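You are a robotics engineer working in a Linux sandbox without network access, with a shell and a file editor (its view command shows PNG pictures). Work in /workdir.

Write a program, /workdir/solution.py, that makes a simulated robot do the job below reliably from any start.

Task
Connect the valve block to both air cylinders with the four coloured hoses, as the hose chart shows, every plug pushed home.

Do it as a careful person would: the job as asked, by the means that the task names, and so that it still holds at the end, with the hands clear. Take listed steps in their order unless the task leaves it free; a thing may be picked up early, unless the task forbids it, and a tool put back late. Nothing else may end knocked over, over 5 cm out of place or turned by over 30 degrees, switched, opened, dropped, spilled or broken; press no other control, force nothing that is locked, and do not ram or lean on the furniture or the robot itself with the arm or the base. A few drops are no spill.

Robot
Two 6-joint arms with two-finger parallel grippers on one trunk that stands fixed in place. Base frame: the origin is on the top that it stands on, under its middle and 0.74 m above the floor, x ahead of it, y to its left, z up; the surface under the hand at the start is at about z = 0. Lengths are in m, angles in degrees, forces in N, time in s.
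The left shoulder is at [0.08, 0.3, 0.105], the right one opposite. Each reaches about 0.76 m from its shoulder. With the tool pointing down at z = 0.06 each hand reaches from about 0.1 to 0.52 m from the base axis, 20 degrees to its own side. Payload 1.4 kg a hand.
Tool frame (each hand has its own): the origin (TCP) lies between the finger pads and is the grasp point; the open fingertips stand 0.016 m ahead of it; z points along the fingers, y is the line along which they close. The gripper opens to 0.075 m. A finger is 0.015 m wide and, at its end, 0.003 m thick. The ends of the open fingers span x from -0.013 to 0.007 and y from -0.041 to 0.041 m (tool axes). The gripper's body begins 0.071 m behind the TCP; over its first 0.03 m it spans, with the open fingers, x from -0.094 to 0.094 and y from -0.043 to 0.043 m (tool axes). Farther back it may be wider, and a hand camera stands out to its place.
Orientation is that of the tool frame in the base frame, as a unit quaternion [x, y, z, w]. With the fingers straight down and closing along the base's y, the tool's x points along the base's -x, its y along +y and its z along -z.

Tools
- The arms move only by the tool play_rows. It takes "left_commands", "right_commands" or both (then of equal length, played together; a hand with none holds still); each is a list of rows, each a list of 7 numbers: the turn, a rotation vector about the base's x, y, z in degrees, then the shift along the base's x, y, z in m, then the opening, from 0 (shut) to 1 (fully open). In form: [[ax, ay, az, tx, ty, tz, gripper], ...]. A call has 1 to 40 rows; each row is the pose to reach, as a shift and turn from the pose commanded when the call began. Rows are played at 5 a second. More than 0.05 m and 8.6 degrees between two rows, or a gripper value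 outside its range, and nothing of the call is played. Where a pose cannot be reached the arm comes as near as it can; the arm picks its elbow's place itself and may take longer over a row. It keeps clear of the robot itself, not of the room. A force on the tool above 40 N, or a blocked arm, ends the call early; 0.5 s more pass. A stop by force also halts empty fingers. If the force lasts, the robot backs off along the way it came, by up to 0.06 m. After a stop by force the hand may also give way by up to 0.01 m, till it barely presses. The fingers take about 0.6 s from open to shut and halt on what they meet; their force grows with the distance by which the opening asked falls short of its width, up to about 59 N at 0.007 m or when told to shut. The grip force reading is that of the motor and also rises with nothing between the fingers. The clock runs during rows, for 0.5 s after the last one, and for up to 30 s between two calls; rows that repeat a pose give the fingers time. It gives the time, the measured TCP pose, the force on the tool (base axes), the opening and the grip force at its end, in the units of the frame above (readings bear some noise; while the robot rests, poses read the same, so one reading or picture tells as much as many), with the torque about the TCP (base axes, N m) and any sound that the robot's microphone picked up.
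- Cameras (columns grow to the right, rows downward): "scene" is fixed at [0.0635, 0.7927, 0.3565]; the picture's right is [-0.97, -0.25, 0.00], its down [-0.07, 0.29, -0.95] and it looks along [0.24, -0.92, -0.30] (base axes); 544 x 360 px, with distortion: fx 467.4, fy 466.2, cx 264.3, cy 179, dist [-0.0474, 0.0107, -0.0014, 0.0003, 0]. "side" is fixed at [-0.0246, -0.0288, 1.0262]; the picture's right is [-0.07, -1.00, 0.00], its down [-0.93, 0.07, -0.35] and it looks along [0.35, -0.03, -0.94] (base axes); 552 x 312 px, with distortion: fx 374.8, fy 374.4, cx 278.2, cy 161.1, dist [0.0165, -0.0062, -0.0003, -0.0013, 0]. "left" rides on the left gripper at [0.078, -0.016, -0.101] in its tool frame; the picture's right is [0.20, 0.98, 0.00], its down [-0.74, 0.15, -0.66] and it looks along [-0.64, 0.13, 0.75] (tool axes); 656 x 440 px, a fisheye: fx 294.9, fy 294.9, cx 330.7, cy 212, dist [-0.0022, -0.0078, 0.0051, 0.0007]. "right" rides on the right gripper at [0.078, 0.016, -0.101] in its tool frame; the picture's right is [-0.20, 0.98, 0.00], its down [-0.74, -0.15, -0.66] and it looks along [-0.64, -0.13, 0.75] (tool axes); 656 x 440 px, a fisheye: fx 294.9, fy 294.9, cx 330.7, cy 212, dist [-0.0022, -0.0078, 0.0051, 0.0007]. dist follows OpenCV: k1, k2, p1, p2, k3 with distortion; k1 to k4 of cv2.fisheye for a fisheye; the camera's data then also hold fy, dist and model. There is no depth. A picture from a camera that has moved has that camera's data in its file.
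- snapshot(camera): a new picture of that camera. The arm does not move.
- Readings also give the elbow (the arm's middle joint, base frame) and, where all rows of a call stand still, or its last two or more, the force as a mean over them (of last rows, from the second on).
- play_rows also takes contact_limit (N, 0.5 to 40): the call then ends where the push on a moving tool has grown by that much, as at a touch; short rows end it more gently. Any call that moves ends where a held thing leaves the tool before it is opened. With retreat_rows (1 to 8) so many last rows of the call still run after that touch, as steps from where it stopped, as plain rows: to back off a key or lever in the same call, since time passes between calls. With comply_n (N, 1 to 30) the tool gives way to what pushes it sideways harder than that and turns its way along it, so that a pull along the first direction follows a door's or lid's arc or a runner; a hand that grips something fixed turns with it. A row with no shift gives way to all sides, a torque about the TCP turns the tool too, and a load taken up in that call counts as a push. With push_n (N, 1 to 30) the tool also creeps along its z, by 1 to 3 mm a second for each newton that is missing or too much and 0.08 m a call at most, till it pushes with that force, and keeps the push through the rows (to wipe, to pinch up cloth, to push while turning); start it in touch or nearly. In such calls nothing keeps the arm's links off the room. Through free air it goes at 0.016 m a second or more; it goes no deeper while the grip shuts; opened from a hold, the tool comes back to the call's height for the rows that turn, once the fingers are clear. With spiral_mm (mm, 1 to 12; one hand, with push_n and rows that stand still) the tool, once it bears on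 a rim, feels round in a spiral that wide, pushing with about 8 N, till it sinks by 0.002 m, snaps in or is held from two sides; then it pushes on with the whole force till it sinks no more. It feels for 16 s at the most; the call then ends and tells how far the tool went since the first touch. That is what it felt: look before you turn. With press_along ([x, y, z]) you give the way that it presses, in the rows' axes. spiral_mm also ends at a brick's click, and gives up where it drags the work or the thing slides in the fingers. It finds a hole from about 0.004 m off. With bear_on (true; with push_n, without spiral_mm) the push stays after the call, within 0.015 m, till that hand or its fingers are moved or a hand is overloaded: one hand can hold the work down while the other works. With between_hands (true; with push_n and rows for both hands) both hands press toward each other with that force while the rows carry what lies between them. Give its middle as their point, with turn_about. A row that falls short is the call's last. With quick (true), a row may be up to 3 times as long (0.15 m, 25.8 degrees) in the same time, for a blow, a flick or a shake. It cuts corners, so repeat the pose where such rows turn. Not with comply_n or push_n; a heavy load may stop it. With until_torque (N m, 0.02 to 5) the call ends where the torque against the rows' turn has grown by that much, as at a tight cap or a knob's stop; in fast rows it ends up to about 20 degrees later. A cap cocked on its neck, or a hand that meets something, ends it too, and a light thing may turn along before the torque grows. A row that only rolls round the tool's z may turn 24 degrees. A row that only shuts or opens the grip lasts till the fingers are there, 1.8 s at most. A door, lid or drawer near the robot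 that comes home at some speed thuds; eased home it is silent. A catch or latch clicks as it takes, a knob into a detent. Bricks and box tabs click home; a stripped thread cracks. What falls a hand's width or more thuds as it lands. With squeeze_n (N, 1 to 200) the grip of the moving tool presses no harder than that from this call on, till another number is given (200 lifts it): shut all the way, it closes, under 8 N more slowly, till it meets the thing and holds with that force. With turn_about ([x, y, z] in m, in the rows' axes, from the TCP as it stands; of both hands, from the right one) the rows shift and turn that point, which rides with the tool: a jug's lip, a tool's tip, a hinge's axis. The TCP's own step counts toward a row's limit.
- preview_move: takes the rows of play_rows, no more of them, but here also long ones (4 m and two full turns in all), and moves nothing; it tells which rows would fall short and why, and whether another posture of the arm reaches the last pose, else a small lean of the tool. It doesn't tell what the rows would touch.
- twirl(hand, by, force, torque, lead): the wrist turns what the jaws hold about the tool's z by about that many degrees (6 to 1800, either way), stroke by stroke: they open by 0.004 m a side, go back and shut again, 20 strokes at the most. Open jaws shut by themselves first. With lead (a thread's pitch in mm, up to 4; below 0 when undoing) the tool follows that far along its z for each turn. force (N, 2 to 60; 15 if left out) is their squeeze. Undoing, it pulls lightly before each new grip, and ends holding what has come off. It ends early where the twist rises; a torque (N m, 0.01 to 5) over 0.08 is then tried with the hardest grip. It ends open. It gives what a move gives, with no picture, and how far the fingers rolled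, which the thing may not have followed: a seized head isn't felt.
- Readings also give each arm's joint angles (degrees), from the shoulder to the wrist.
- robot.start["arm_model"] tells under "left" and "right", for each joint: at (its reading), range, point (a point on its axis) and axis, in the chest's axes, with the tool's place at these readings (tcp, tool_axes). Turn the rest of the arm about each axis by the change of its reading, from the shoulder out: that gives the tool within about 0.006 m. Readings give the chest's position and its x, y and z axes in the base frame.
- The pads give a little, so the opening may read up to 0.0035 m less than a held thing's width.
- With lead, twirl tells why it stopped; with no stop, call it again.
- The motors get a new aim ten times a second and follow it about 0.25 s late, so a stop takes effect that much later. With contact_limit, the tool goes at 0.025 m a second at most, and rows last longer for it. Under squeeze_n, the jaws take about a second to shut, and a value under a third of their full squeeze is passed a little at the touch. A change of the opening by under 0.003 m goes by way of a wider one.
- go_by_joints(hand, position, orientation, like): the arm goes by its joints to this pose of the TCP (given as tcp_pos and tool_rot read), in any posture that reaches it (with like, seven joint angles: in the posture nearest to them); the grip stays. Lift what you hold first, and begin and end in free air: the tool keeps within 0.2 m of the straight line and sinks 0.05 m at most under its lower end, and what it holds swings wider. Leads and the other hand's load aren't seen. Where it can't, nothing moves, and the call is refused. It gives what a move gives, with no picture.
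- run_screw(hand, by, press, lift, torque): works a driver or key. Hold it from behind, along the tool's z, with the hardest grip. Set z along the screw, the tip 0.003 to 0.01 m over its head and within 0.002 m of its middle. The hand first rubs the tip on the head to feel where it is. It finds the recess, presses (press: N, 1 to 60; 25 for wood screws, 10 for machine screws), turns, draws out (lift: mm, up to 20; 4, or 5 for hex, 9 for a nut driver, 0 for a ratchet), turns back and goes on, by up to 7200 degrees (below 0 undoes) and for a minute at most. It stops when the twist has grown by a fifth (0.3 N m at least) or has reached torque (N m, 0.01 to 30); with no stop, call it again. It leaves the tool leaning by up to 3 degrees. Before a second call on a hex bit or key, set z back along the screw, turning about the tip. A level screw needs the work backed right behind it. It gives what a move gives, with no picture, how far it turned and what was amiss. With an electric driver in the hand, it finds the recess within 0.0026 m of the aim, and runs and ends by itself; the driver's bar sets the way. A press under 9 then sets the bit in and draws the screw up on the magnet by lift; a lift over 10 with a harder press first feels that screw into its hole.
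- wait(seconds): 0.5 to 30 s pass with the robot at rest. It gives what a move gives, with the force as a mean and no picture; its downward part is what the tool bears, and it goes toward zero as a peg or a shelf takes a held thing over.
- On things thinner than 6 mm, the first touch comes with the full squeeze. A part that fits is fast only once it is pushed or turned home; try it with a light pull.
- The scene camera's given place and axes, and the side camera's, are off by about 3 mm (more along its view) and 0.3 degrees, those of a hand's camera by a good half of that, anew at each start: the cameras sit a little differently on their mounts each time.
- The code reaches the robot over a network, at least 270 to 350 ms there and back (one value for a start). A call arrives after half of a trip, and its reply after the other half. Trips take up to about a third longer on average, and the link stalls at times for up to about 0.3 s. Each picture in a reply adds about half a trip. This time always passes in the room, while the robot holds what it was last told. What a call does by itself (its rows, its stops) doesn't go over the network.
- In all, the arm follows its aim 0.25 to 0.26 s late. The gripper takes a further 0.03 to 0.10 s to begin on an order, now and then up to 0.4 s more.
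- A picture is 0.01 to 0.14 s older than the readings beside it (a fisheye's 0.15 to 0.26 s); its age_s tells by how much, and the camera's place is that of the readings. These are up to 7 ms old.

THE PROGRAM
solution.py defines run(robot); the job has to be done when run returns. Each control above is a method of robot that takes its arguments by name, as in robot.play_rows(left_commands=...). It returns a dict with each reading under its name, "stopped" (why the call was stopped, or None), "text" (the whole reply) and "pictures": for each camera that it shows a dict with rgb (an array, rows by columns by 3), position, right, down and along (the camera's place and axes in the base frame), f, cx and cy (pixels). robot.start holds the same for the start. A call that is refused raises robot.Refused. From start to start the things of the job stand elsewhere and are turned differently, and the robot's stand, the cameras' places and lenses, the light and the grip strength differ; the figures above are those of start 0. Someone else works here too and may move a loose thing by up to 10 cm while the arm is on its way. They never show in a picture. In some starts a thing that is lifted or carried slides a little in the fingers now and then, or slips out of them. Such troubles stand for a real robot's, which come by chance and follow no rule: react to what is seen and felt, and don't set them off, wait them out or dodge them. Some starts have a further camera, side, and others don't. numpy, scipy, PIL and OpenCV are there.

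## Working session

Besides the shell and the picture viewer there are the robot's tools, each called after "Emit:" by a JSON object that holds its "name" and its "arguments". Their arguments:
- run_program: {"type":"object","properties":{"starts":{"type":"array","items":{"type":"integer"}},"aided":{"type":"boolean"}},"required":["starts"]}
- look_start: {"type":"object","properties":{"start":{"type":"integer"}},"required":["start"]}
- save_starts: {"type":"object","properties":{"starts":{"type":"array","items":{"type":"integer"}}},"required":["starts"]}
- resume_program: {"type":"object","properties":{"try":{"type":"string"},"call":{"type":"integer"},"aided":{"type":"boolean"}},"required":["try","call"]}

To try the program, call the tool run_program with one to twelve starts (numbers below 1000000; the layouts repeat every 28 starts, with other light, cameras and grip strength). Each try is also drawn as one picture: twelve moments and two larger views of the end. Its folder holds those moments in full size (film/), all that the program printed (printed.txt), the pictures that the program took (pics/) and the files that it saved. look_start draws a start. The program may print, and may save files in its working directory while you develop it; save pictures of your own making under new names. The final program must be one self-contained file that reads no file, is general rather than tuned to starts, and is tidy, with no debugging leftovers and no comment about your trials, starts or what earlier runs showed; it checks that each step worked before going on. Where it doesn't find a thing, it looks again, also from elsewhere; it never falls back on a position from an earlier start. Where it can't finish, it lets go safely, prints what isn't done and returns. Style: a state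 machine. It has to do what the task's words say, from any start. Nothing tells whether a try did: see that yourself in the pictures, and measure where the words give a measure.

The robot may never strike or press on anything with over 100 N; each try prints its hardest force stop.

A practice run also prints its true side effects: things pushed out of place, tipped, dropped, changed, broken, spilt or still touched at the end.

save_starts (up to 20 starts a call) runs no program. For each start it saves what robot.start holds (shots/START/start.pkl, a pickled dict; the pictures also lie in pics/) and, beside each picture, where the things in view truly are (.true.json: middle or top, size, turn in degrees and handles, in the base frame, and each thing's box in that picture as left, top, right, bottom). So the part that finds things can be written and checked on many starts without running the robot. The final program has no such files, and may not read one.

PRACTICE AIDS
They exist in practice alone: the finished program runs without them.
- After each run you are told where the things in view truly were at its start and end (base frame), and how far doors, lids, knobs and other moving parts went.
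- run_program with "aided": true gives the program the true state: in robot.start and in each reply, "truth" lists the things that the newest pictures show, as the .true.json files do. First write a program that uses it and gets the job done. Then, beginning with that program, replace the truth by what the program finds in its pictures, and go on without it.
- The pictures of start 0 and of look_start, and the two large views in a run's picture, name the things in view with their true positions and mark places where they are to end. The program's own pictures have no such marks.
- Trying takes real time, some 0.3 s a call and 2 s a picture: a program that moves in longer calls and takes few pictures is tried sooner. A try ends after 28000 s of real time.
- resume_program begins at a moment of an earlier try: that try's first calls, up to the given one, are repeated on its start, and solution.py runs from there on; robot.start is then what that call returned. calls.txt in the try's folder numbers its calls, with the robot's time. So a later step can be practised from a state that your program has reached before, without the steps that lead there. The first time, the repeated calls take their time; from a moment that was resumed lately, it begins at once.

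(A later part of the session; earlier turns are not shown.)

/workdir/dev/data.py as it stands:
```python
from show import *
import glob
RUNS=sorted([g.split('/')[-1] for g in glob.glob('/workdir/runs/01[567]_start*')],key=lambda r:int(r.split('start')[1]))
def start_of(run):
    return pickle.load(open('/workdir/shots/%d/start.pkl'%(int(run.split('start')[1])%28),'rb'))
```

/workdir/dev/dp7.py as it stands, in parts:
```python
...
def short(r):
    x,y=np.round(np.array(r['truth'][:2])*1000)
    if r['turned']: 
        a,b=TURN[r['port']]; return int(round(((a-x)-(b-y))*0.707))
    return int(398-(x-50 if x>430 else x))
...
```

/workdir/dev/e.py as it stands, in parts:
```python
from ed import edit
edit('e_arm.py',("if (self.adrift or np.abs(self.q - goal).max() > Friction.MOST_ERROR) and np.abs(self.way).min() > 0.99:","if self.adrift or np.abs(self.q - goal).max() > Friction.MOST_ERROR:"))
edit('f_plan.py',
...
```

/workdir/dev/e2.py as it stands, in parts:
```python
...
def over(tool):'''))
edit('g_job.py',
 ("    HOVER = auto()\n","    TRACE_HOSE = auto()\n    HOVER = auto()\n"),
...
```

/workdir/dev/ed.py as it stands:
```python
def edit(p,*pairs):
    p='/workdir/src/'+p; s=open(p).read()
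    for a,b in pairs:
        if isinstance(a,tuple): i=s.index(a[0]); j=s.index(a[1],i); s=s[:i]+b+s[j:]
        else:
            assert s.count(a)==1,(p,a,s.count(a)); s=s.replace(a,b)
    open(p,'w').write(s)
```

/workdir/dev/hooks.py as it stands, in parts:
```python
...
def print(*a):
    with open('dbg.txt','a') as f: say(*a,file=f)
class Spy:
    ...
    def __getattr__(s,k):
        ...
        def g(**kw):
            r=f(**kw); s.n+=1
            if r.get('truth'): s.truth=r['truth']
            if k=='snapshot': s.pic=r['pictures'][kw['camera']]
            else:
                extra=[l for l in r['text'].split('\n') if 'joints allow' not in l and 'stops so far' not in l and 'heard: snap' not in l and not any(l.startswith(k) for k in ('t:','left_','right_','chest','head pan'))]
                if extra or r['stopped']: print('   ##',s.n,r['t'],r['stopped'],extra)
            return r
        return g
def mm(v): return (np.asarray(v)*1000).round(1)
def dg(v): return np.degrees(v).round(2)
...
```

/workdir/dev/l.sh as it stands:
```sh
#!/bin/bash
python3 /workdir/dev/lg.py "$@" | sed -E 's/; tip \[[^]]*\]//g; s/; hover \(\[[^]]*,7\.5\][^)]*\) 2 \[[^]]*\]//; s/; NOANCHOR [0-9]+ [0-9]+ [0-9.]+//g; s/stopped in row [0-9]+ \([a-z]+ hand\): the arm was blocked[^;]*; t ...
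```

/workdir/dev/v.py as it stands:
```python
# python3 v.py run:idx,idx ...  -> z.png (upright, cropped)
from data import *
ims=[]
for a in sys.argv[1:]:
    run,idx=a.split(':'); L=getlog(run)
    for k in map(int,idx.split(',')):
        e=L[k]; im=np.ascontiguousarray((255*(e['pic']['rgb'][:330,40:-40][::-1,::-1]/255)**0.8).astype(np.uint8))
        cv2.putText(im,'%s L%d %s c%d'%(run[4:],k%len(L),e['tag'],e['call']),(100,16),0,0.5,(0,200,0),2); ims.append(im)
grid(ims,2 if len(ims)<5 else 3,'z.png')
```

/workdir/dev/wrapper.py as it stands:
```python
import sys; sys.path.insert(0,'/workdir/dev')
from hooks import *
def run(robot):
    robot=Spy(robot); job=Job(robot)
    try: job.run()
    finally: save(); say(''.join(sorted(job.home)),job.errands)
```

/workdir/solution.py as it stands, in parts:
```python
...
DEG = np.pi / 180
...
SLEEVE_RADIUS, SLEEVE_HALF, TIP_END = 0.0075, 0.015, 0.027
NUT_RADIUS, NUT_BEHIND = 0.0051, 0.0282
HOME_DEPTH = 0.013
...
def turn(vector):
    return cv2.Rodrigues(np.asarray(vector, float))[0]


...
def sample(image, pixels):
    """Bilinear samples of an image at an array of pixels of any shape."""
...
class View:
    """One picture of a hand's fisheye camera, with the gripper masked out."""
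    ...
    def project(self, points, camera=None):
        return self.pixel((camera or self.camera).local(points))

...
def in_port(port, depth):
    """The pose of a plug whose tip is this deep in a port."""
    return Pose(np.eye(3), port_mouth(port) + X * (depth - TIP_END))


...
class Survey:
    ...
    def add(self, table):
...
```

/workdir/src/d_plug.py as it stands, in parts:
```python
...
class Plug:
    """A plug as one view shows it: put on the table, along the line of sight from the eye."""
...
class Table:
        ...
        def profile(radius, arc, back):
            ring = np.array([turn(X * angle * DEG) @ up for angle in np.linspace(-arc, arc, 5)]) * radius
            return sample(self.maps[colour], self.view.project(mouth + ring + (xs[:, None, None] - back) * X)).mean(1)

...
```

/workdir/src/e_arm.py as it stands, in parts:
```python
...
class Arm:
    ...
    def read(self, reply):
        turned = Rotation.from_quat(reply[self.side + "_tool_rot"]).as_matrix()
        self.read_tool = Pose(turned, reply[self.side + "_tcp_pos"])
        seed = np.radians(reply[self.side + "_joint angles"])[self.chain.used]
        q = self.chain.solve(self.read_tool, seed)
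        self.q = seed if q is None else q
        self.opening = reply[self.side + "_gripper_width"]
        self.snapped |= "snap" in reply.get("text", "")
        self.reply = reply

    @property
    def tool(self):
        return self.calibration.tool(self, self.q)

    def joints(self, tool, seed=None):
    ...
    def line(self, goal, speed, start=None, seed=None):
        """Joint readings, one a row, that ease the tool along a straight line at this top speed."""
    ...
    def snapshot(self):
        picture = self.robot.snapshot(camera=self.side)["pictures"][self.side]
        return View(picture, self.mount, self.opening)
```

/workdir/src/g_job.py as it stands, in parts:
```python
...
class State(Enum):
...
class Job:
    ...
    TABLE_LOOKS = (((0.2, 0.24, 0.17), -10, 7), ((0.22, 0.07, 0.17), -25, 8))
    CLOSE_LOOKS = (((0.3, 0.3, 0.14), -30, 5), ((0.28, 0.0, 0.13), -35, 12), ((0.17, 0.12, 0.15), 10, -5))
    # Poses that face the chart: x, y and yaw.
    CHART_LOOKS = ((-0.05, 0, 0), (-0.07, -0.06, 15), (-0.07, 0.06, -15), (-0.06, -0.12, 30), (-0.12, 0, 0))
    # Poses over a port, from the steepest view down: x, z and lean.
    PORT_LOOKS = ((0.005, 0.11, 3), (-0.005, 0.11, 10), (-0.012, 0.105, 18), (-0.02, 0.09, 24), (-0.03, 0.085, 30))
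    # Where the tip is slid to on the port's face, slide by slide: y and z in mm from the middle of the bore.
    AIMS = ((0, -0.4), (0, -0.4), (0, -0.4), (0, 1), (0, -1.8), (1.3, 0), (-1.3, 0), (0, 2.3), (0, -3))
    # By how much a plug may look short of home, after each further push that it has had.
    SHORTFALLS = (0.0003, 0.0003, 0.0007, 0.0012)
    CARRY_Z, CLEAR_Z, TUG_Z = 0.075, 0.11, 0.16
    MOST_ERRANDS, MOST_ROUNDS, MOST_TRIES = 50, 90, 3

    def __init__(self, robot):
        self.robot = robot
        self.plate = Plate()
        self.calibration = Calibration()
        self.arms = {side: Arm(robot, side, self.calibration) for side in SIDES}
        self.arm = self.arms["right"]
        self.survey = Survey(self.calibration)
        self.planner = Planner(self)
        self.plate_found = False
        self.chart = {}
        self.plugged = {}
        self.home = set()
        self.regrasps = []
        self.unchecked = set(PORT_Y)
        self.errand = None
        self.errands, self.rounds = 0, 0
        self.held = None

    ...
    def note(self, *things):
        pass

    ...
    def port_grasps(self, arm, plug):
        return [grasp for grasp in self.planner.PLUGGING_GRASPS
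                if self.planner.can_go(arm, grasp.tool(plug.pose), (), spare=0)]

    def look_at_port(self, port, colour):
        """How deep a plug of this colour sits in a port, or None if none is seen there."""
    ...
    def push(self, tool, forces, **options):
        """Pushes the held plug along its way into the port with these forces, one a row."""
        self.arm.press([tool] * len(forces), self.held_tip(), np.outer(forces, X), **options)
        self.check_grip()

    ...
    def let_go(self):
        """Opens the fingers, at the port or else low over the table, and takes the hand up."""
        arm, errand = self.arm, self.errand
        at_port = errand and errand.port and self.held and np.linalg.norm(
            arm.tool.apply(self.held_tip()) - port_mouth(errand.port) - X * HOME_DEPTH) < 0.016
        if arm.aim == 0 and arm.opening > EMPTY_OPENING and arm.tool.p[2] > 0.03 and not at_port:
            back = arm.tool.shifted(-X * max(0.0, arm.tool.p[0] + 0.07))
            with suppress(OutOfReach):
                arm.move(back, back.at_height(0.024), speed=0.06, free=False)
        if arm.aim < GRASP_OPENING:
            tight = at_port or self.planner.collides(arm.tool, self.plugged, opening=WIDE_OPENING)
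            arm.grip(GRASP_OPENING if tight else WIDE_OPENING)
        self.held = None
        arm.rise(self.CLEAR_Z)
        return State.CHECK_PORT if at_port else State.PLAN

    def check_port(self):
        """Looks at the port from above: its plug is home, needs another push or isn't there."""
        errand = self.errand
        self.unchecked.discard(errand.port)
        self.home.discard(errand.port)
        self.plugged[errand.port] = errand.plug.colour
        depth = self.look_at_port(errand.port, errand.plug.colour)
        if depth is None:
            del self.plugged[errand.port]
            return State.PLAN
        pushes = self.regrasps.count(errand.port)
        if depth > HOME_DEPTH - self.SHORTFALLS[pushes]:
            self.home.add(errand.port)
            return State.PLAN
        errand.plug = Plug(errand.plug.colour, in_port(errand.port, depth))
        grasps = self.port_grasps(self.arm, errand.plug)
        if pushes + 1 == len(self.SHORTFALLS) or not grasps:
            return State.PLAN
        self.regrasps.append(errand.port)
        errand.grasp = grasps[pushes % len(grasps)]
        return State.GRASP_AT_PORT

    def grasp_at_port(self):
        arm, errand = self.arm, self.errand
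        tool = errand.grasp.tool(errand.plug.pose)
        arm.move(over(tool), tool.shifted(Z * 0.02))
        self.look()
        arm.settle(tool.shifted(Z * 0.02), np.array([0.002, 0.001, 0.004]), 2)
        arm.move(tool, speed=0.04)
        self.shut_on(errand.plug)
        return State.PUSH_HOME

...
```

```bash
cd /workdir/dev; cat > snap3.py <<'E'
import glob,sys,re,pickle
from dp7 import *
last={}
for r in R:
    if r['truth'] is not None: last[r['run'],r['port']]=r
from collections import Counter
C=Counter()
for d in sorted(glob.glob('/workdir/runs/03[3-9]*/dbg.txt')):
    run=d.split('/')[-2]; ev={}; pend=[]
    for l in open(d):
        w=l.split()
        if not w: continue
        if w[0]=='DO': pend=[]
        if w[0] in('push','rock'): pend.append(w[0][0]+(w[1] if w[0]=='push' else '')+':'+w[-2][:-2]+'!'*(w[-1]=='True'))
        if w[0]=='pull': pend.append('pull'+w[1][:-2])
        if w[0]=='##': pend.append('STOP'+('!' if 'snap' in l else ''))
        if w[0]=='port': ev.setdefault(w[1],[]).extend(pend+['['+w[3].replace('mm','')+']']); pend=[]
    for p,e in ev.items():
        if (run,p) not in last: continue
        s=short(last[run,p]); sn=any('!' in x for x in e); C[s,sn]+=1
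        if not sn or s>0: print(run,p,s,sn,' '.join(e)[:150])
print(C)
E
python3 snap3.py
```

```text
033_start144 A 1 True p14:15.8! pull8.4 [11.0] p14:16.9 p18:18.0 p22:20.3 pull8.9 [12.2] p14:17.2 p18:19.7 STOP [12.2] p14:17.8 STOP [11.6] [11.4]
034_start168 1 1 True p14:18.1 STOP [11.0] p14:17.3! pull8.2 [13.2] [13.2]
034_start169 1 1 True p14:17.1 p18:22.4! pull12.5 [13.2]
034_start174 3 1 True p14:19.7! pull11.0 [13.2] [13.2] [13.4]
034_start174 B 1 True p14:19.0! pull11.5 [12.8] [13.0]
034_start174 1 1 True p14:19.3! pull11.2 [13.0] [13.0] [13.0]
034_start178 4 1 True p14:16.7! pull10.0 [13.2] [12.6] p14:16.6 p18:17.7 STOP [13.2] [13.0]
034_start178 2 1 True p14:16.4! pull9.9 [13.0] [13.0] [12.8]
034_start178 1 0 False STOP [12.8] [12.6] p14:17.0 STOP [13.4]
034_start178 3 0 False STOP [-3.8] [None] [None] [None] [None] [None] p14:12.6 r:13.6 STOP [-3.0] STOP [None] [None] [None] [None] [None] p14:14.1 STOP [13.6] [13.4]
034_start182 D 0 False [8.8] p14:12.7 r:13.3 STOP [11.6] STOP [13.6] [13.4]
034_start185 B 1 True p14:18.7! pull11.9 [13.2] [13.2]
034_start189 4 1 True p14:20.0! pull12.6 [13.6] [13.4] [13.4]
034_start200 D 1 True p14:18.8! pull12.0 [13.2]
034_start206 B 1 True p14:17.8! pull10.3 STOP [12.6] p14:16.5 STOP [12.8] [12.8]
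034_start206 3 1 False p14:17.9 p18:19.1 STOP [10.6] p14:15.7 STOP [13.0] [13.2]
037_start1 C 1 True p14:17.8! pull9.4 [13.4] [13.4]
037_start1 4 2 True p14:19.3! pull10.8 [13.4] [13.2]
037_start16 C 1 True p14:18.0! pull10.8 [13.2] [13.2]
037_start16 2 1 True p14:17.5! pull9.8 [13.4] [13.4]
037_start16 1 1 True p14:16.1 p18:21.9! pull12.4 [13.0] [12.8]
037_start16 D 1 True p14:17.0! pull10.0 [13.4]
037_start2026 2 1 False p14:13.5 STOP [10.6] STOP [12.6] p14:16.2 STOP [13.2] [13.0]
037_start25 A 1 True p14:17.4! pull10.6 [13.0] [13.0]
037_start25 3 1 True p14:20.5! pull12.5 [13.0] [13.2]
037_start25 4 3 False p14:18.5 p18:20.9 STOP [13.6]
037_start8 3 1 True p14:20.3! pull12.9 [13.4] [13.2]
038_start2116 3 1 True p14:18.9! pull10.7 [13.2] [13.2]
038_start2122 2 1 True p14:19.4! pull10.6 [12.4] p14:17.4 STOP [13.6] [13.8]
038_start2123 1 1 False p14:17.6 STOP [13.0] [13.0]
038_start2124 D 1 True p14:20.5! pull13.4 [13.0]
039_start2100 D 1 False p14:15.0 STOP [13.2] [13.0]
039_start2118 4 1 True p14:17.1! pull8.9 [12.8] [12.8]
039_start2139 4 1 False p14:18.2 STOP [13.0] [13.0]
Counter({(0, True): 329, (1, True): 24, (1, False): 5, (0, False): 3, (2, True): 1, (3, False): 1})
```

```bash
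cd /workdir/dev; cat ed.py; python3 - <<'E'
from ed import edit
import inspect
E
grep -n "depth_in_port" -A16 ../src/d_plug.py | head -30; grep -rhn "heard" ../runs/0[0-3]*/printed.txt ../runs/*/dbg.txt | sed 's/.*heard/heard/' | cut -c1-80 | sort | uniq -c | sort -rn | head
```

```text
def edit(p,*pairs):
    p='/workdir/src/'+p; s=open(p).read()
    for a,b in pairs:
        if isinstance(a,tuple): i=s.index(a[0]); j=s.index(a[1],i); s=s[:i]+b+s[j:]
        else:
            assert s.count(a)==1,(p,a,s.count(a)); s=s.replace(a,b)
    open(p,'w').write(s)
174:    def depth_in_port(self, colour, port):
175-        """How deep a plug of this colour sits in a port, by both ends of its sleeve, or None if there is none."""
176-        mouth, xs = port_mouth(port), np.arange(-0.04, 0.006, 0.0002)
177-        up = unit((self.view.camera.p - mouth) * [0, 1, 1])
178-
179-        def profile(radius, arc, back):
180-            ring = np.array([turn(X * angle * DEG) @ up for angle in np.linspace(-arc, arc, 5)]) * radius
181-            return sample(self.maps[colour], self.view.project(mouth + ring + (xs[:, None, None] - back) * X)).mean(1)
182-
183-        amount = profile(SLEEVE_RADIUS, 36, 0.0)
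184-        ends = amount - profile(NUT_RADIUS, 20, NUT_BEHIND)
185-        k = max(range(110, len(xs) - 12),
186-                key=lambda k: ends[k - 12:k].mean() - ends[k:k + 12].mean() + 0.3 * amount[k - 110:k].mean())
187-        self.stats = amount[k - 110:k].mean(), amount[k - 12:k].mean() - amount[k:k + 12].mean()
188-        return xs[k] + HOME_DEPTH if amount[k - 110:k].mean() > 0.45 else None
189-
190-    @cached_property
      8 heard: snap']
      2 heard: snap', 'stops so far: 1']
      1 heard: thud', 'stopped in row 20 (left hand): the held thing left the tool; the 
```

```bash
cd /workdir/dev; python3 - <<'E'
from ed import edit
edit('d_plug.py',
(('        def profile(radius, arc, back):','        k = max(range(110'),
'''        def profile(maps, radius, arc, back):
            ring = np.array([turn(X * angle * DEG) @ up for angle in np.linspace(-arc, arc, 5)]) * radius
            return sample(maps[colour], self.view.project(mouth + ring + (xs[:, None, None] - back) * X)).mean(1)

        amount = profile(self.maps, SLEEVE_RADIUS, 36, 0.0)
        ends = profile(self.plain, SLEEVE_RADIUS, 36, 0.0) - profile(self.plain, NUT_RADIUS, 20, NUT_BEHIND)
'''))
edit('e_arm.py',
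('''        self.snapped |= "snap" in reply.get("text", "")
        self.reply = reply
''','''        self.reply = reply
        self.listen(reply)

    def listen(self, reply):
        self.snapped |= any(line.startswith("heard") and "snap" in line for line in reply.get("text", "").splitlines())
'''),
('''        picture = self.robot.snapshot(camera=self.side)["pictures"][self.side]
        return View(picture, self.mount, self.opening)''','''        reply = self.robot.snapshot(camera=self.side)
        self.listen(reply)
        return View(reply["pictures"][self.side], self.mount, self.opening)'''))
edit('g_job.py',
('''    # By how much a plug may look short of home, after each further push that it has had.
    SHORTFALLS = (0.0003, 0.0003, 0.0007, 0.0012)
''','''    # By how much a plug that is home may look short of it.
    SHORTFALL = 0.0012
'''),
('MOST_ERRANDS, MOST_ROUNDS, MOST_TRIES = 50, 90, 3','MOST_ERRANDS, MOST_ROUNDS, MOST_TRIES, MOST_PUSHES = 50, 90, 3, 3'),
('''        self.home = set()
''','''        self.snapped, self.home = set(), set()
'''),
('''        if arm.aim == 0 and arm.opening > EMPTY''','''        if at_port and arm.snapped:
            self.snapped.add(errand.port)
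        if arm.aim == 0 and arm.opening > EMPTY'''),
(('''        """Looks at the port from above: its plug''','    def grasp_at_port'),
'''        """A plug is home if it looks so and was heard to snap in, or has had every push. Else it gets another."""
        errand, port = self.errand, self.errand.port
        self.unchecked.discard(port)
        self.plugged[port] = errand.plug.colour
        depth, pushes = self.look_at_port(port, errand.plug.colour), self.regrasps.count(port)
        self.note("snapped", port, port in self.snapped)
        looks_home = depth is not None and depth > HOME_DEPTH - self.SHORTFALL
        if looks_home and (port in self.snapped or pushes == self.MOST_PUSHES):
            self.home.add(port)
            return State.PLAN
        self.home.discard(port)
        self.snapped.discard(port)
        if depth is None:
            del self.plugged[port]
            return State.PLAN
        errand.plug = Plug(errand.plug.colour, in_port(port, depth))
        grasps = self.port_grasps(self.arm, errand.plug)
        if pushes == self.MOST_PUSHES or not grasps:
            return State.PLAN
        self.regrasps.append(port)
        errand.grasp = grasps[pushes % len(grasps)]
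        return State.GRASP_AT_PORT

'''))
s=open('hooks.py').read()
s=s.replace("""            if k=='snapshot': s.pic=r['pictures'][kw['camera']]
""","""            for l in r['text'].split('\\n'):
                if 'heard' in l and (k=='snapshot' or l!='heard: snap' or r['stopped']): print('   HEARD',k,s.n,repr(l),r['stopped'] and 'stopped')
            if k=='snapshot': s.pic=r['pictures'][kw['camera']]
""")
open('hooks.py','w').write(s)
E
bash build.sh; python3 final.py; grep -n "self.reply" ../src/*.py; cat lg.py | head -50; cp wrapper.py ../solution.py
```

```text
unused ['_', '__init__', '__matmul__', 'align', 'back_out', 'check_port', 'find_plate', 'grasp_at_port', 'hover', 'inspect', 'lay_down', 'let_go', 'lift', 'plan', 'push_home', 'read_chart', 'trace_hose']
1955 lines; long: []
../src/e_arm.py:125:        self.reply = reply
../src/e_arm.py:194:            self.stopped = bool(self.reply["stopped"]) or "out of reach" in self.reply["text"]
# compact log: one line per errand, routine values left out
import sys,re
def show(run,full=False,lo=0,hi=999):
    lines=[]; cur=None; plugs=''
    for l in open(f'/workdir/runs/{run}/dbg.txt'):
        l=re.sub(r'\s+',' ',l.strip()).replace(', ',',').replace('mm','')
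        if l.startswith('look'): continue
        if l.startswith('LOOK'):
            w=l.split()
            if int(w[3])>50 and float(w[4])>0.6: continue
            l='NOANCHOR %s %s %s'%(w[1],w[3],w[4])
        if l.startswith('PLUGS'): plugs=l; continue
        if l.startswith('DO'):
            cur=[re.sub(r' cpu.*| t \d+','',l[3:]).replace('call ','c').replace('look ','L').replace('.0,',',').replace('.0]',']')]; lines.append(cur)
            if full>1: cur[0]=plugs+'\n'+cur[0]
            continue
        if cur is None: cur=['start']; lines.append(cur)
        n=[float(x) for x in re.findall(r'-?\d+\.?\d*',l)]
        if not full:
            if l.startswith("chart") and "red" in l: continue
            if (l.startswith("hover (") and n[2]<8 and n[5]==2 and max(map(abs,n[6:]))<3) or l.startswith("pull cam") or l.startswith('grip 13'): continue
            if l.startswith('down') and max(map(abs,n))<2: continue
            if l.startswith('held ') and 'back' not in l and n[0]>0.55 and max(map(abs,n[1:4]))<3 and max(map(abs,n[4:]))<1.5: continue
            if l.startswith('first fit') and n[0]>0.55 and abs(n[1]-0.8)<3.5 and abs(n[4])<3: continue
            if l.startswith('tip') and n[0]>5 and not any('tip' in c for c in cur): continue
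            if l.startswith('push 14') and 'True' in l: continue
            if l.startswith('pull ') and n[0]>7.5: continue
            if l.startswith('colour') and n[0]>0.6 and n[0]<1.4: continue
            if l.startswith('port') and 'None' not in l and n[-2]>0.6 and abs(n[-1]-13.3)<0.75: continue
        if l.startswith('##'): l=l[:75]
        cur.append(l)
    print('==',run)
    for c in lines[lo:hi][:40]: print('; '.join(c if len(c)<34 else c[:26]+['...']+c[-7:])[:1500])
if __name__=='__main__':
    a=sys.argv[1:]; full=sum(x=='-f' for x in a); r=[x for x in a if ':' in x]; lo,hi=map(int,r[0].split(':')) if r else (0,999)
    for run in a:
        if 'start' in run: show(run.split('/')[-1],full,lo,hi)
```

```bash
cd /workdir/dev; python3 - <<'E'
s=open('lg.py').read()
s=s.replace("""            if l.startswith('down') and""","""            if l.startswith('snapped') and 'True' in l: continue
            if l.startswith('down') and""")
open('lg.py','w').write(s)
E
```

```text
(no output)
```

Emit:
{"name": "run_program", "arguments": {"starts": [3034,3028,2100,2123,2139,206,2026,25], "aided": true}}

```text
start 3034: the program ran to its end; ended at 1028 s after 432 calls; force stops 0; side effects: none; picture: runs/041_start3034/film.png
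truly, at the start (base frame, m): yellow air hose middle [0.349, 0.287, 0.004]; yellow hose plug middle [0.462, 0.283, 0.008], turned -113.0 degrees; yellow hose plug middle [0.431, 0.209, 0.008], turned -112.0 degrees; blue air hose middle [0.432, 0.21, 0.003]; blue hose plug middle [0.534, 0.163, 0.008], turned -136.0 degrees; blue hose plug middle [0.477, 0.107, 0.008], turned -136.0 degrees; black air hose middle [0.299, 0.19, 0.003]; black hose plug middle [0.389, 0.122, 0.008], turned -148.0 degrees; black hose plug middle [0.321, 0.08, 0.008], turned -148.0 degrees; red air hose middle [0.091, -0.105, 0.003]; red hose plug middle [0.201, -0.082, 0.008], turned -99.0 degrees; red hose plug middle [0.188, -0.161, 0.008], turned -99.0 degrees; small yellow cylinder middle [0.566, 0.403, 0.035], turned -141.0 degrees; small yellow cylinder middle [0.633, 0.336, 0.035], turned -128.0 degrees; hose chart middle [0.548, -0.116, 0.133], turned -135.0 degrees; small yellow cylinder middle [0.615, 0.481, 0.035], turned -131.0 degrees
truly, at the end (base frame, m): yellow air hose middle [0.279, -0.011, 0.023]; yellow hose plug middle [0.417, -0.004, 0.036], turned -135.0 degrees; yellow hose plug middle [0.271, -0.151, 0.036], turned -135.0 degrees; blue air hose middle [0.451, 0.159, 0.018]; blue hose plug middle [0.589, 0.168, 0.036], turned -135.0 degrees; blue hose plug middle [0.443, 0.021, 0.036], turned -135.0 degrees; black air hose middle [0.285, 0.01, 0.017]; black hose plug middle [0.392, -0.03, 0.036], turned -135.0 degrees; black hose plug middle [0.327, -0.094, 0.036], turned -135.0 degrees; red air hose middle [0.428, 0.153, 0.018]; red hose plug middle [0.532, 0.111, 0.036], turned -135.0 degrees; red hose plug middle [0.468, 0.047, 0.036], turned -135.0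 degrees; small yellow cylinder middle [0.566, 0.403, 0.035], turned -141.0 degrees; hose chart middle [0.548, -0.116, 0.133], turned -135.0 degrees; small yellow cylinder middle [0.633, 0.336, 0.035], turned -128.0 degrees; small yellow cylinder middle [0.615, 0.481, 0.035], turned -131.0 degrees
1234ABCD 13

start 3028: the program ran to its end; ended at 901 s after 377 calls; force stops 0; side effects: none; picture: runs/041_start3028/film.png
truly, at the start (base frame, m): yellow air hose middle [0.345, 0.31, 0.004]; yellow hose plug middle [0.457, 0.293, 0.008], turned -120.0 degrees; yellow hose plug middle [0.417, 0.223, 0.008], turned -120.0 degrees; blue air hose middle [0.397, 0.204, 0.003]; blue hose plug middle [0.491, 0.142, 0.008], turned -144.0 degrees; blue hose plug middle [0.426, 0.095, 0.008], turned -144.0 degrees; black air hose middle [0.252, 0.079, 0.003]; black hose plug middle [0.364, 0.062, 0.008], turned -120.0 degrees; black hose plug middle [0.324, -0.008, 0.008], turned -120.0 degrees; red air hose middle [0.167, 0.058, 0.005]; red hose plug middle [0.277, 0.034, 0.007], turned -122.0 degrees; red hose plug middle [0.234, -0.032, 0.007], turned -123.0 degrees; small yellow cylinder middle [0.566, 0.403, 0.035], turned -141.0 degrees; small yellow cylinder middle [0.633, 0.336, 0.035], turned -128.0 degrees; small yellow cylinder middle [0.615, 0.481, 0.035], turned -131.0 degrees; small yellow cylinder middle [0.682, 0.414, 0.035], turned -138.0 degrees
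truly, at the end (base frame, m): yellow air hose middle [0.279, -0.011, 0.023]; yellow hose plug middle [0.417, -0.004, 0.036], turned -135.0 degrees; yellow hose plug middle [0.271, -0.151, 0.036], turned -135.0 degrees; blue air hose middle [0.451, 0.159, 0.018]; blue hose plug middle [0.589, 0.168, 0.036], turned -135.0 degrees; blue hose plug middle [0.443, 0.021, 0.036], turned -135.0 degrees; black air hose middle [0.286, 0.01, 0.017]; black hose plug middle [0.392, -0.03, 0.036], turned -135.0 degrees; black hose plug middle [0.327, -0.094, 0.036], turned -135.0 degrees; red air hose middle [0.428, 0.152, 0.018]; red hose plug middle [0.532, 0.111, 0.036], turned -135.0 degrees; red hose plug middle [0.468, 0.047, 0.036], turned -135.0 degrees; small yellow cylinder middle [0.566, 0.403, 0.035], turned -141.0 degrees; small yellow cylinder middle [0.615, 0.481, 0.035], turned -131.0 degrees; small yellow cylinder middle [0.633, 0.336, 0.035], turned -128.0 degrees
1234ABCD 10

start 2100: the program ran to its end; ended at 944 s after 400 calls; force stops 0; side effects: none; picture: runs/041_start2100/film.png
truly, at the start (base frame, m): yellow air hose middle [0.218, 0.183, 0.003]; yellow hose plug middle [0.329, 0.164, 0.008], turned -121.0 degrees; yellow hose plug middle [0.288, 0.095, 0.008], turned -121.0 degrees; blue air hose middle [0.285, -0.012, 0.003]; blue hose plug middle [0.398, -0.003, 0.008], turned -106.0 degrees; blue hose plug middle [0.376, -0.08, 0.008], turned -106.0 degrees; black air hose middle [0.304, -0.148, 0.003]; black hose plug middle [0.414, -0.12, 0.008], turned -97.0 degrees; black hose plug middle [0.405, -0.199, 0.008], turned -97.0 degrees; red air hose middle [0.191, -0.303, 0.003]; red hose plug middle [0.281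, -0.235, 0.008], turned -74.0 degrees; red hose plug middle [0.303, -0.312, 0.008], turned -74.0 degrees; small yellow cylinder middle [0.36, 0.285, 0.035], turned -83.0 degrees; small yellow cylinder middle [0.435, 0.375, 0.035], turned -88.0 degrees; small yellow cylinder middle [0.34, 0.375, 0.035], turned -93.0 degrees; small yellow cylinder middle [0.265, 0.285, 0.035], turned -96.0 degrees
truly, at the end (base frame, m): yellow air hose middle [0.355, -0.211, 0.023]; yellow hose plug middle [0.448, -0.108, 0.036], turned -90.0 degrees; yellow hose plug middle [0.448, -0.315, 0.036], turned -90.0 degrees; blue air hose middle [0.356, 0.032, 0.018]; blue hose plug middle [0.448, 0.135, 0.036], turned -90.0 degrees; blue hose plug middle [0.448, -0.072, 0.036], turned -91.0 degrees; black air hose middle [0.345, -0.19, 0.017]; black hose plug middle [0.448, -0.144, 0.036], turned -90.0 degrees; black hose plug middle [0.448, -0.235, 0.036], turned -90.0 degrees; red air hose middle [0.345, 0.008, 0.018]; red hose plug middle [0.448, 0.055, 0.036], turned -90.0 degrees; red hose plug middle [0.448, -0.036, 0.036], turned -90.0 degrees; small yellow cylinder middle [0.245, 0.375, 0.035], turned -86.0 degrees; small yellow cylinder middle [0.265, 0.285, 0.035], turned -96.0 degrees; small yellow cylinder middle [0.34, 0.375, 0.035], turned -93.0 degrees; small yellow cylinder middle [0.36, 0.285, 0.035], turned -83.0 degrees
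1234ABCD 13

start 2123: the program ran to its end; ended at 1046 s after 462 calls; force stops 0; side effects: none; picture: runs/041_start2123/film.png
truly, at the start (base frame, m): yellow air hose middle [0.241, 0.221, 0.003]; yellow hose plug middle [0.348, 0.256, 0.008], turned -93.0 degrees; yellow hose plug middle [0.344, 0.176, 0.008], turned -93.0 degrees; blue air hose middle [0.193, 0.056, 0.003]; blue hose plug middle [0.265, 0.143, 0.008], turned -60.0 degrees; blue hose plug middle [0.305, 0.074, 0.008], turned -60.0 degrees; black air hose middle [0.239, -0.029, 0.003]; black hose plug middle [0.35, -0.011, 0.008], turned -102.0 degrees; black hose plug middle [0.334, -0.089, 0.008], turned -102.0 degrees; red air hose middle [0.183, -0.22, 0.003]; red hose plug middle [0.27, -0.149, 0.008], turned -72.0 degrees; red hose plug middle [0.295, -0.224, 0.008], turned -71.0 degrees; small yellow cylinder middle [0.31, 0.385, 0.035], turned -83.0 degrees; small yellow cylinder middle [0.385, 0.475, 0.035], turned -88.0 degrees; small yellow cylinder middle [0.215, 0.385, 0.035], turned -96.0 degrees; small yellow cylinder middle [0.29, 0.475, 0.035], turned -93.0 degrees
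truly, at the end (base frame, m): yellow air hose middle [0.304, -0.109, 0.018]; yellow hose plug middle [0.398, -0.008, 0.036], turned -90.0 degrees; yellow hose plug middle [0.393, -0.215, 0.036], turned -91.0 degrees; blue air hose middle [0.307, 0.131, 0.018]; blue hose plug middle [0.398, 0.235, 0.036], turned -90.0 degrees; blue hose plug middle [0.398, 0.028, 0.036], turned -90.0 degrees; black air hose middle [0.374, -0.148, 0.036]; black hose plug middle [0.398, -0.044, 0.036], turned -88.0 degrees; black hose plug middle [0.398, -0.135, 0.036], turned -90.0 degrees; red air hose middle [0.295, 0.111, 0.018]; red hose plug middle [0.398, 0.155, 0.036], turned -90.0 degrees; red hose plug middle [0.398, 0.064, 0.036], turned -90.0 degrees; small yellow cylinder middle [0.215, 0.385, 0.035], turned -96.0 degrees; small yellow cylinder middle [0.31, 0.385, 0.035], turned -83.0 degrees; small yellow cylinder middle [0.195, 0.475, 0.035], turned -86.0 degrees; small yellow cylinder middle [0.29, 0.475, 0.035], turned -93.0 degrees
Not done: the yellow hose is not home in port D.
1234ABC 14

start 2139: the program ran to its end; ended at 1062 s after 460 calls; force stops 0; side effects: none; picture: runs/041_start2139/film.png
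truly, at the start (base frame, m): yellow air hose middle [0.245, 0.266, 0.003]; yellow hose plug middle [0.357, 0.279, 0.008], turned -104.0 degrees; yellow hose plug middle [0.337, 0.202, 0.008], turned -104.0 degrees; blue air hose middle [0.187, 0.062, 0.005]; blue hose plug middle [0.293, 0.102, 0.007], turned -90.0 degrees; blue hose plug middle [0.293, 0.022, 0.007], turned -91.0 degrees; black air hose middle [0.262, 0.018, 0.003]; black hose plug middle [0.368, 0.056, 0.008], turned -91.0 degrees; black hose plug middle [0.367, -0.024, 0.008], turned -91.0 degrees; red air hose middle [0.244, -0.116, 0.003]; red hose plug middle [0.347, -0.069, 0.008], turned -87.0 degrees; red hose plug middle [0.352, -0.149, 0.008], turned -87.0 degrees; small yellow cylinder middle [0.31, 0.385, 0.035], turned -83.0 degrees; small yellow cylinder middle [0.385, 0.475, 0.035], turned -88.0 degrees; small yellow cylinder middle [0.215, 0.385, 0.035], turned -96.0 degrees; small yellow cylinder middle [0.29, 0.475, 0.035], turned -93.0 degrees
truly, at the end (base frame, m): yellow air hose middle [0.305, -0.111, 0.023]; yellow hose plug middle [0.398, -0.008, 0.036], turned -90.0 degrees; yellow hose plug middle [0.398, -0.215, 0.036], turned -90.0 degrees; blue air hose middle [0.307, 0.125, 0.022]; blue hose plug middle [0.397, 0.235, 0.036], turned -89.0 degrees; blue hose plug middle [0.398, 0.028, 0.036], turned -91.0 degrees; black air hose middle [0.294, -0.089, 0.018]; black hose plug middle [0.397, -0.044, 0.036], turned -90.0 degrees; black hose plug middle [0.398, -0.135, 0.036], turned -90.0 degrees; red air hose middle [0.294, 0.112, 0.022]; red hose plug middle [0.398, 0.155, 0.036], turned -90.0 degrees; red hose plug middle [0.398, 0.064, 0.036], turned -90.0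 degrees; small yellow cylinder middle [0.215, 0.385, 0.035], turned -96.0 degrees; small yellow cylinder middle [0.31, 0.385, 0.035], turned -83.0 degrees; small yellow cylinder middle [0.195, 0.475, 0.035], turned -86.0 degrees; small yellow cylinder middle [0.29, 0.475, 0.035], turned -93.0 degrees
1234ABCD 15

start 206: the program ran to its end; ended at 940 s after 409 calls; force stops 0; side effects: none; picture: runs/041_start206/film.png
truly, at the start (base frame, m): yellow air hose middle [0.349, 0.287, 0.004]; yellow hose plug middle [0.462, 0.283, 0.008], turned -113.0 degrees; yellow hose plug middle [0.431, 0.209, 0.008], turned -112.0 degrees; blue air hose middle [0.432, 0.21, 0.003]; blue hose plug middle [0.534, 0.163, 0.008], turned -136.0 degrees; blue hose plug middle [0.477, 0.107, 0.008], turned -136.0 degrees; black air hose middle [0.299, 0.19, 0.003]; black hose plug middle [0.389, 0.122, 0.008], turned -148.0 degrees; black hose plug middle [0.321, 0.08, 0.008], turned -148.0 degrees; red air hose middle [0.091, -0.105, 0.003]; red hose plug middle [0.201, -0.082, 0.008], turned -99.0 degrees; red hose plug middle [0.188, -0.161, 0.008], turned -99.0 degrees; small yellow cylinder middle [0.566, 0.403, 0.035], turned -141.0 degrees; small yellow cylinder middle [0.633, 0.336, 0.035], turned -128.0 degrees; hose chart middle [0.548, -0.116, 0.133], turned -135.0 degrees; small yellow cylinder middle [0.615, 0.481, 0.035], turned -131.0 degrees
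truly, at the end (base frame, m): yellow air hose middle [0.28, -0.011, 0.022]; yellow hose plug middle [0.417, -0.004, 0.036], turned -135.0 degrees; yellow hose plug middle [0.271, -0.151, 0.036], turned -135.0 degrees; blue air hose middle [0.451, 0.159, 0.017]; blue hose plug middle [0.589, 0.168, 0.036], turned -135.0 degrees; blue hose plug middle [0.443, 0.021, 0.036], turned -135.0 degrees; black air hose middle [0.286, 0.011, 0.017]; black hose plug middle [0.392, -0.03, 0.036], turned -135.0 degrees; black hose plug middle [0.327, -0.094, 0.036], turned -135.0 degrees; red air hose middle [0.428, 0.153, 0.018]; red hose plug middle [0.532, 0.111, 0.036], turned -135.0 degrees; red hose plug middle [0.467, 0.047, 0.036], turned -135.0 degrees; small yellow cylinder middle [0.566, 0.403, 0.035], turned -141.0 degrees; hose chart middle [0.548, -0.116, 0.133], turned -135.0 degrees; small yellow cylinder middle [0.633, 0.336, 0.035], turned -128.0 degrees; small yellow cylinder middle [0.615, 0.481, 0.035], turned -131.0 degrees
1234ABCD 12

start 2026: the program ran to its end; ended at 910 s after 385 calls; force stops 0; side effects: none; picture: runs/041_start2026/film.png
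truly, at the start (base frame, m): yellow air hose middle [0.349, 0.287, 0.004]; yellow hose plug middle [0.462, 0.283, 0.008], turned -113.0 degrees; yellow hose plug middle [0.431, 0.209, 0.008], turned -112.0 degrees; blue air hose middle [0.432, 0.21, 0.003]; blue hose plug middle [0.534, 0.163, 0.008], turned -136.0 degrees; blue hose plug middle [0.477, 0.107, 0.008], turned -136.0 degrees; black air hose middle [0.299, 0.19, 0.003]; black hose plug middle [0.389, 0.122, 0.008], turned -148.0 degrees; black hose plug middle [0.321, 0.08, 0.008], turned -148.0 degrees; red air hose middle [0.091, -0.105, 0.003]; red hose plug middle [0.201, -0.082, 0.008], turned -99.0 degrees; red hose plug middle [0.188, -0.161, 0.008], turned -99.0 degrees; small yellow cylinder middle [0.566, 0.403, 0.035], turned -141.0 degrees; small yellow cylinder middle [0.633, 0.336, 0.035], turned -128.0 degrees; hose chart middle [0.548, -0.116, 0.133], turned -135.0 degrees; small yellow cylinder middle [0.615, 0.481, 0.035], turned -131.0 degrees
truly, at the end (base frame, m): yellow air hose middle [0.278, -0.012, 0.023]; yellow hose plug middle [0.417, -0.004, 0.036], turned -135.0 degrees; yellow hose plug middle [0.271, -0.15, 0.036], turned -135.0 degrees; blue air hose middle [0.451, 0.159, 0.018]; blue hose plug middle [0.589, 0.168, 0.036], turned -135.0 degrees; blue hose plug middle [0.443, 0.021, 0.036], turned -135.0 degrees; black air hose middle [0.286, 0.011, 0.018]; black hose plug middle [0.392, -0.03, 0.036], turned -135.0 degrees; black hose plug middle [0.327, -0.094, 0.036], turned -135.0 degrees; red air hose middle [0.428, 0.152, 0.018]; red hose plug middle [0.532, 0.111, 0.036], turned -135.0 degrees; red hose plug middle [0.468, 0.047, 0.036], turned -135.0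 degrees; small yellow cylinder middle [0.566, 0.403, 0.035], turned -141.0 degrees; hose chart middle [0.548, -0.116, 0.133], turned -135.0 degrees; small yellow cylinder middle [0.633, 0.336, 0.035], turned -128.0 degrees; small yellow cylinder middle [0.615, 0.481, 0.035], turned -131.0 degrees
1234ABCD 11

start 25: the program ran to its end; ended at 947 s after 393 calls; force stops 0; side effects: none; picture: runs/041_start25/film.png
truly, at the start (base frame, m): yellow air hose middle [0.169, 0.151, 0.003]; yellow hose plug middle [0.247, 0.233, 0.008], turned -65.0 degrees; yellow hose plug middle [0.281, 0.161, 0.008], turned -65.0 degrees; blue air hose middle [0.155, -0.038, 0.004]; blue hose plug middle [0.253, 0.018, 0.008], turned -81.0 degrees; blue hose plug middle [0.265, -0.061, 0.008], turned -82.0 degrees; black air hose middle [0.25, 0.041, 0.003]; black hose plug middle [0.362, 0.059, 0.008], turned -102.0 degrees; black hose plug middle [0.345, -0.019, 0.008], turned -102.0 degrees; red air hose middle [0.252, -0.053, 0.003]; red hose plug middle [0.364, -0.066, 0.008], turned -117.0 degrees; red hose plug middle [0.327, -0.137, 0.008], turned -117.0 degrees; small yellow cylinder middle [0.31, 0.385, 0.035], turned -83.0 degrees; small yellow cylinder middle [0.385, 0.475, 0.035], turned -88.0 degrees; small yellow cylinder middle [0.215, 0.385, 0.035], turned -96.0 degrees; small yellow cylinder middle [0.29, 0.475, 0.035], turned -93.0 degrees
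truly, at the end (base frame, m): yellow air hose middle [0.307, -0.111, 0.017]; yellow hose plug middle [0.398, -0.008, 0.036], turned -90.0 degrees; yellow hose plug middle [0.398, -0.215, 0.036], turned -90.0 degrees; blue air hose middle [0.306, 0.132, 0.018]; blue hose plug middle [0.398, 0.235, 0.036], turned -90.0 degrees; blue hose plug middle [0.398, 0.028, 0.036], turned -90.0 degrees; black air hose middle [0.295, -0.089, 0.018]; black hose plug middle [0.398, -0.044, 0.036], turned -90.0 degrees; black hose plug middle [0.398, -0.135, 0.036], turned -90.0 degrees; red air hose middle [0.295, 0.11, 0.018]; red hose plug middle [0.398, 0.155, 0.036], turned -90.0 degrees; red hose plug middle [0.398, 0.064, 0.036], turned -90.0 degrees; small yellow cylinder middle [0.215, 0.385, 0.035], turned -96.0 degrees; small yellow cylinder middle [0.31, 0.385, 0.035], turned -83.0 degrees; small yellow cylinder middle [0.195, 0.475, 0.035], turned -86.0 degrees; small yellow cylinder middle [0.29, 0.475, 0.035], turned -93.0 degrees
1234ABCD 12
```

```bash
cd /workdir/dev; W=700 bash l.sh 041_start2123; grep -H "HEARD\|snapped . False" ../runs/041*/dbg.txt | sed 's/.*041_//' | cut -c1-140
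```

```text
== 041_start2123
start
left yel(-63,247,-6|0.92) 22/6/0 -> ([-120,240],0) L5
left yel(-69,167,0|0.92) 22/6/0 -> ([-170,180],0) L11
left blu(-103,61,28|0.97) 22/6/0 -> 2 L17
left blu(-140,137,57|0.97) 22/6/0 -> A L30
right red(-138,-159,17|0.95) 22/6/0 -> ([-170,-190],0) L38
right bla(-75,-98,-15|0.76) 22/6/0 -> C L44
right bla(-57,-21,14|0.82) 22/6/0 -> 4 L54
right red(-170,-187,5|0.97) 22/6/0 -> ([-150,50],0) L62
left red(-163,-163,-49|0.98) 22/6/0 -> ([-140,0],0) L68; down [1.3,1.9,2.1]
left red(-155,50,2|0.98) 22/6/0 -> B L74
left red(-127,-3,-53|0.99) 22/6/0 -> 1 L84
left yel(-173,178,-3|1.00) 22/6/0 -> ([-160,-40],0) L92
right yel(-173,175,46|1.00) 22/6/0 -> 3 L98
right yel(-153,-55,-26|0.98) 22/6/0 -> D L109; push 14 13.4 False; ## 403 914.6 BLOCKED; slipped 13.4; EXC push_home Lost; RESYNC True [-0.5 -0.3 -0.1 -1.5 1.2 0.1]; port D 0.95 7.2; snapped D False; free fit 0.63 0.77 [-10.5,1.6,1.5,0.6,2.7,1.7]; first fit 0.77 [-0.2,0.2,10.4] 8.7; push 14 12.5 False; rock 13.0 False; push 18 14.0 False; ## 417 943.7 BLOCKED; slipped 13.5; EXC push_home Lost; RESYNC True [-0.6 -0.2 -0.1 -0.7 1. -0.2]; port D 0.98 9.2; snapped D False; free fit 0.35 0.66 [-7.0,1.1,0.9,0.3,1.4,1.3]; first fit 0.66 [-1.8,0.2,11.0] 9.0; push 14 14.5 False; push 18 15.5 False; ...; push 18 14.9 False; ## 442 991.5 BLOCKED; slipped 13.5; EXC push_home Lost; RESYNC True [-0.4 -0.9
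start2123/dbg.txt:   snapped D False
start2123/dbg.txt:   snapped D False
start2123/dbg.txt:   snapped D False
start2123/dbg.txt:   snapped D False
start2139/dbg.txt:   snapped 4 False
```

View /workdir/runs/041_start2123/film.png

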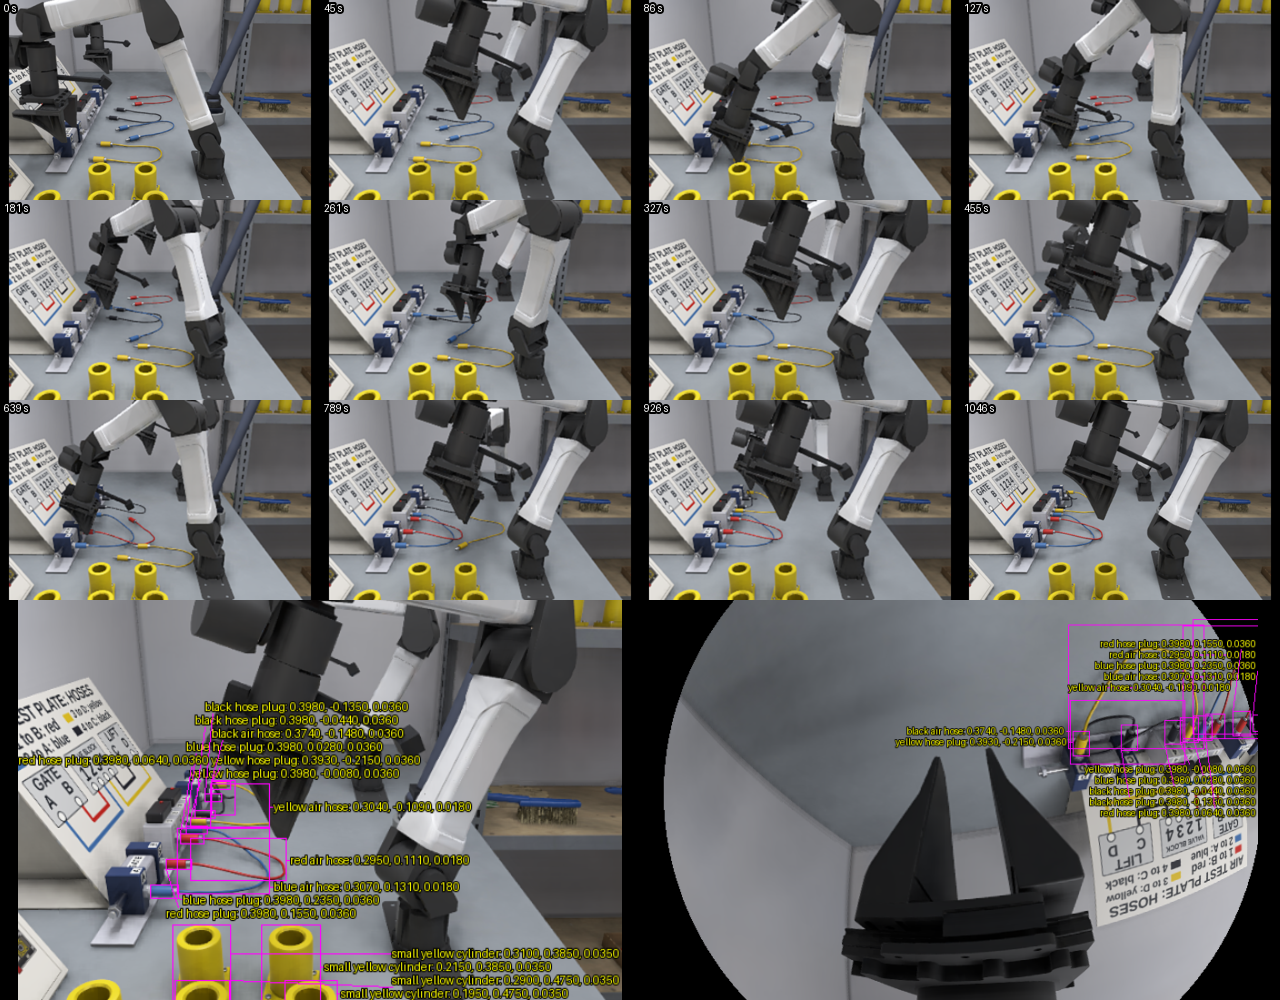

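```bash
cd /workdir/dev; python3 v.py 041_start2123:109,112,113,114,115,116,117,118,119,120,121,-1; sed -n '/-> D call/,$p' ../runs/041_start2123/dbg.txt | cut -c1-130 | head -70
```

```text
DO right yel(-153,-55,-26|0.98) 22/6/0 -> D call 373 look 109 t 855 cpu 0.4
    look 109 r 164 0.9 [0.1 0.  0. ] [ 0.4  0.2 -0.2]
    look 110 r 146 0.87 [0.  0.  0.1] [-0.1  0.4 -0.2]
   hover ([-151.4, -58.0, 7.5] -26.51 0.94) 2 [-1.1, 1.3, 0.0]
    look 111 r 89 0.93 [ 0.1  0.  -0. ] [ 0.2  0.3 -0.2]
   down [0.5, -0.0, 0.1]
   grip 13.5mm
    look 112 r 45 0.88 [ 0.1 -0.   0. ] [ 0.3  0.6 -0.1]
   colour 0.95
   first fit 0.68 [-1.9, 0.1, 11.7] -1.8mm
  LOOK 113 r 90 0.6 [-0.1  0.1  0.1] [-0.4 -0.1  0.1]
   held 0.67 [-1.3, 0.2, 0.2, 0.0, 0.3, -0.1]
    look 114 r 100 0.76 [-0.1  0.   0.2] [-0.4 -0.1 -0.1]
   held 0.74 [0.3, -0.0, -0.1, -0.1, 0.0, -0.4]
  LOOK 115 r 92 0.79 [-0.2  0.1 -0.5] [-2.3  1.8 -0.4]
   tip [2.9, 0.0, -1.1]
  LOOK 116 r 87 0.78 [-0.2  0.2 -0.4] [-2.6  1.7 -0. ]
   tip [6.6, -0.1, -1.0]
   push 14 13.4mm False
   ## 403 914.6 stopped in row 4 (right hand): the arm was blocked; the commanded pose is now the measured one ['stopped in row 4 
   slipped 13.4mm
  EXC push_home Lost
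  RESYNC True [-0.5 -0.3 -0.1 -1.5  1.2  0.1]
    look 117 r 92 0.7 [-0.  -0.1 -0.1] [ 0.2 -0.2 -0.1]
   port D 0.95 7.2mm
   snapped D False
    look 118 r 107 0.75 [-0. -0.  0.] [-0.2 -0.   0.2]
   grip 13.5mm
    look 119 r 79 0.76 [-0.1 -0.1 -0. ] [ 0.2 -0.1 -0. ]
   free fit 0.63 0.77 [-10.5, 1.6, 1.5, 0.6, 2.7, 1.7]
   colour 1.00
   first fit 0.77 [-0.2, 0.2, 10.4] 8.7mm
   push 14 12.5mm False
   rock 13.0mm False
   push 18 14.0mm False
   ## 417 943.7 stopped in row 4 (right hand): the arm was blocked; the commanded pose is now the measured one ['stopped in row 4 
   slipped 13.5mm
  EXC push_home Lost
  RESYNC True [-0.6 -0.2 -0.1 -0.7  1.  -0.2]
    look 120 r 97 0.73 [ 0.  0. -0.] [ 0.   0.1 -0.1]
   port D 0.98 9.2mm
   snapped D False
    look 121 r 110 0.79 [ 0. -0. -0.] [-0.1  0.1  0.2]
   grip 13.4mm
    look 122 r 75 0.78 [-0.  0.  0.] [-0.2  0.1  0.1]
   free fit 0.35 0.66 [-7.0, 1.1, 0.9, 0.3, 1.4, 1.3]
   colour 0.99
   first fit 0.66 [-1.8, 0.2, 11.0] 9.0mm
   push 14 14.5mm False
   push 18 15.5mm False
   ## 430 968.5 stopped in row 4 (right hand): the arm was blocked; the commanded pose is now the measured one ['stopped in row 4 
   slipped 13.4mm
  EXC push_home Lost
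  RESYNC True [-0.5 -0.4 -0.  -0.8  1.4  0. ]
    look 123 r 91 0.69 [-0. -0. -0.] [ 0.2 -0.  -0.2]
   port D 0.98 9.0mm
   snapped D False
    look 124 r 121 0.83 [-0.1  0.   0. ] [-0.2  0.   0.1]
   grip 13.5mm
    look 125 r 84 0.79 [-0.  -0.1 -0.1] [ 0.2 -0.1 -0.1]
   colour 0.97
   first fit 0.76 [-0.1, 0.1, 11.3] 6.2mm
   push 14 13.7mm False
   push 18 14.9mm False
   ## 442 991.5 stopped in row 4 (right hand): the arm was blocked; the commanded pose is now the measured one ['stopped in row 4 
   slipped 13.5mm
  EXC push_home Lost
  RESYNC True [-0.4 -0.9 -0.  -0.5  1.8  0.2]
    look 126 r 94 0.71 [ 0. -0.  0.] [ 0.1  0.  -0.2]
   port D 0.98 9.8mm
```

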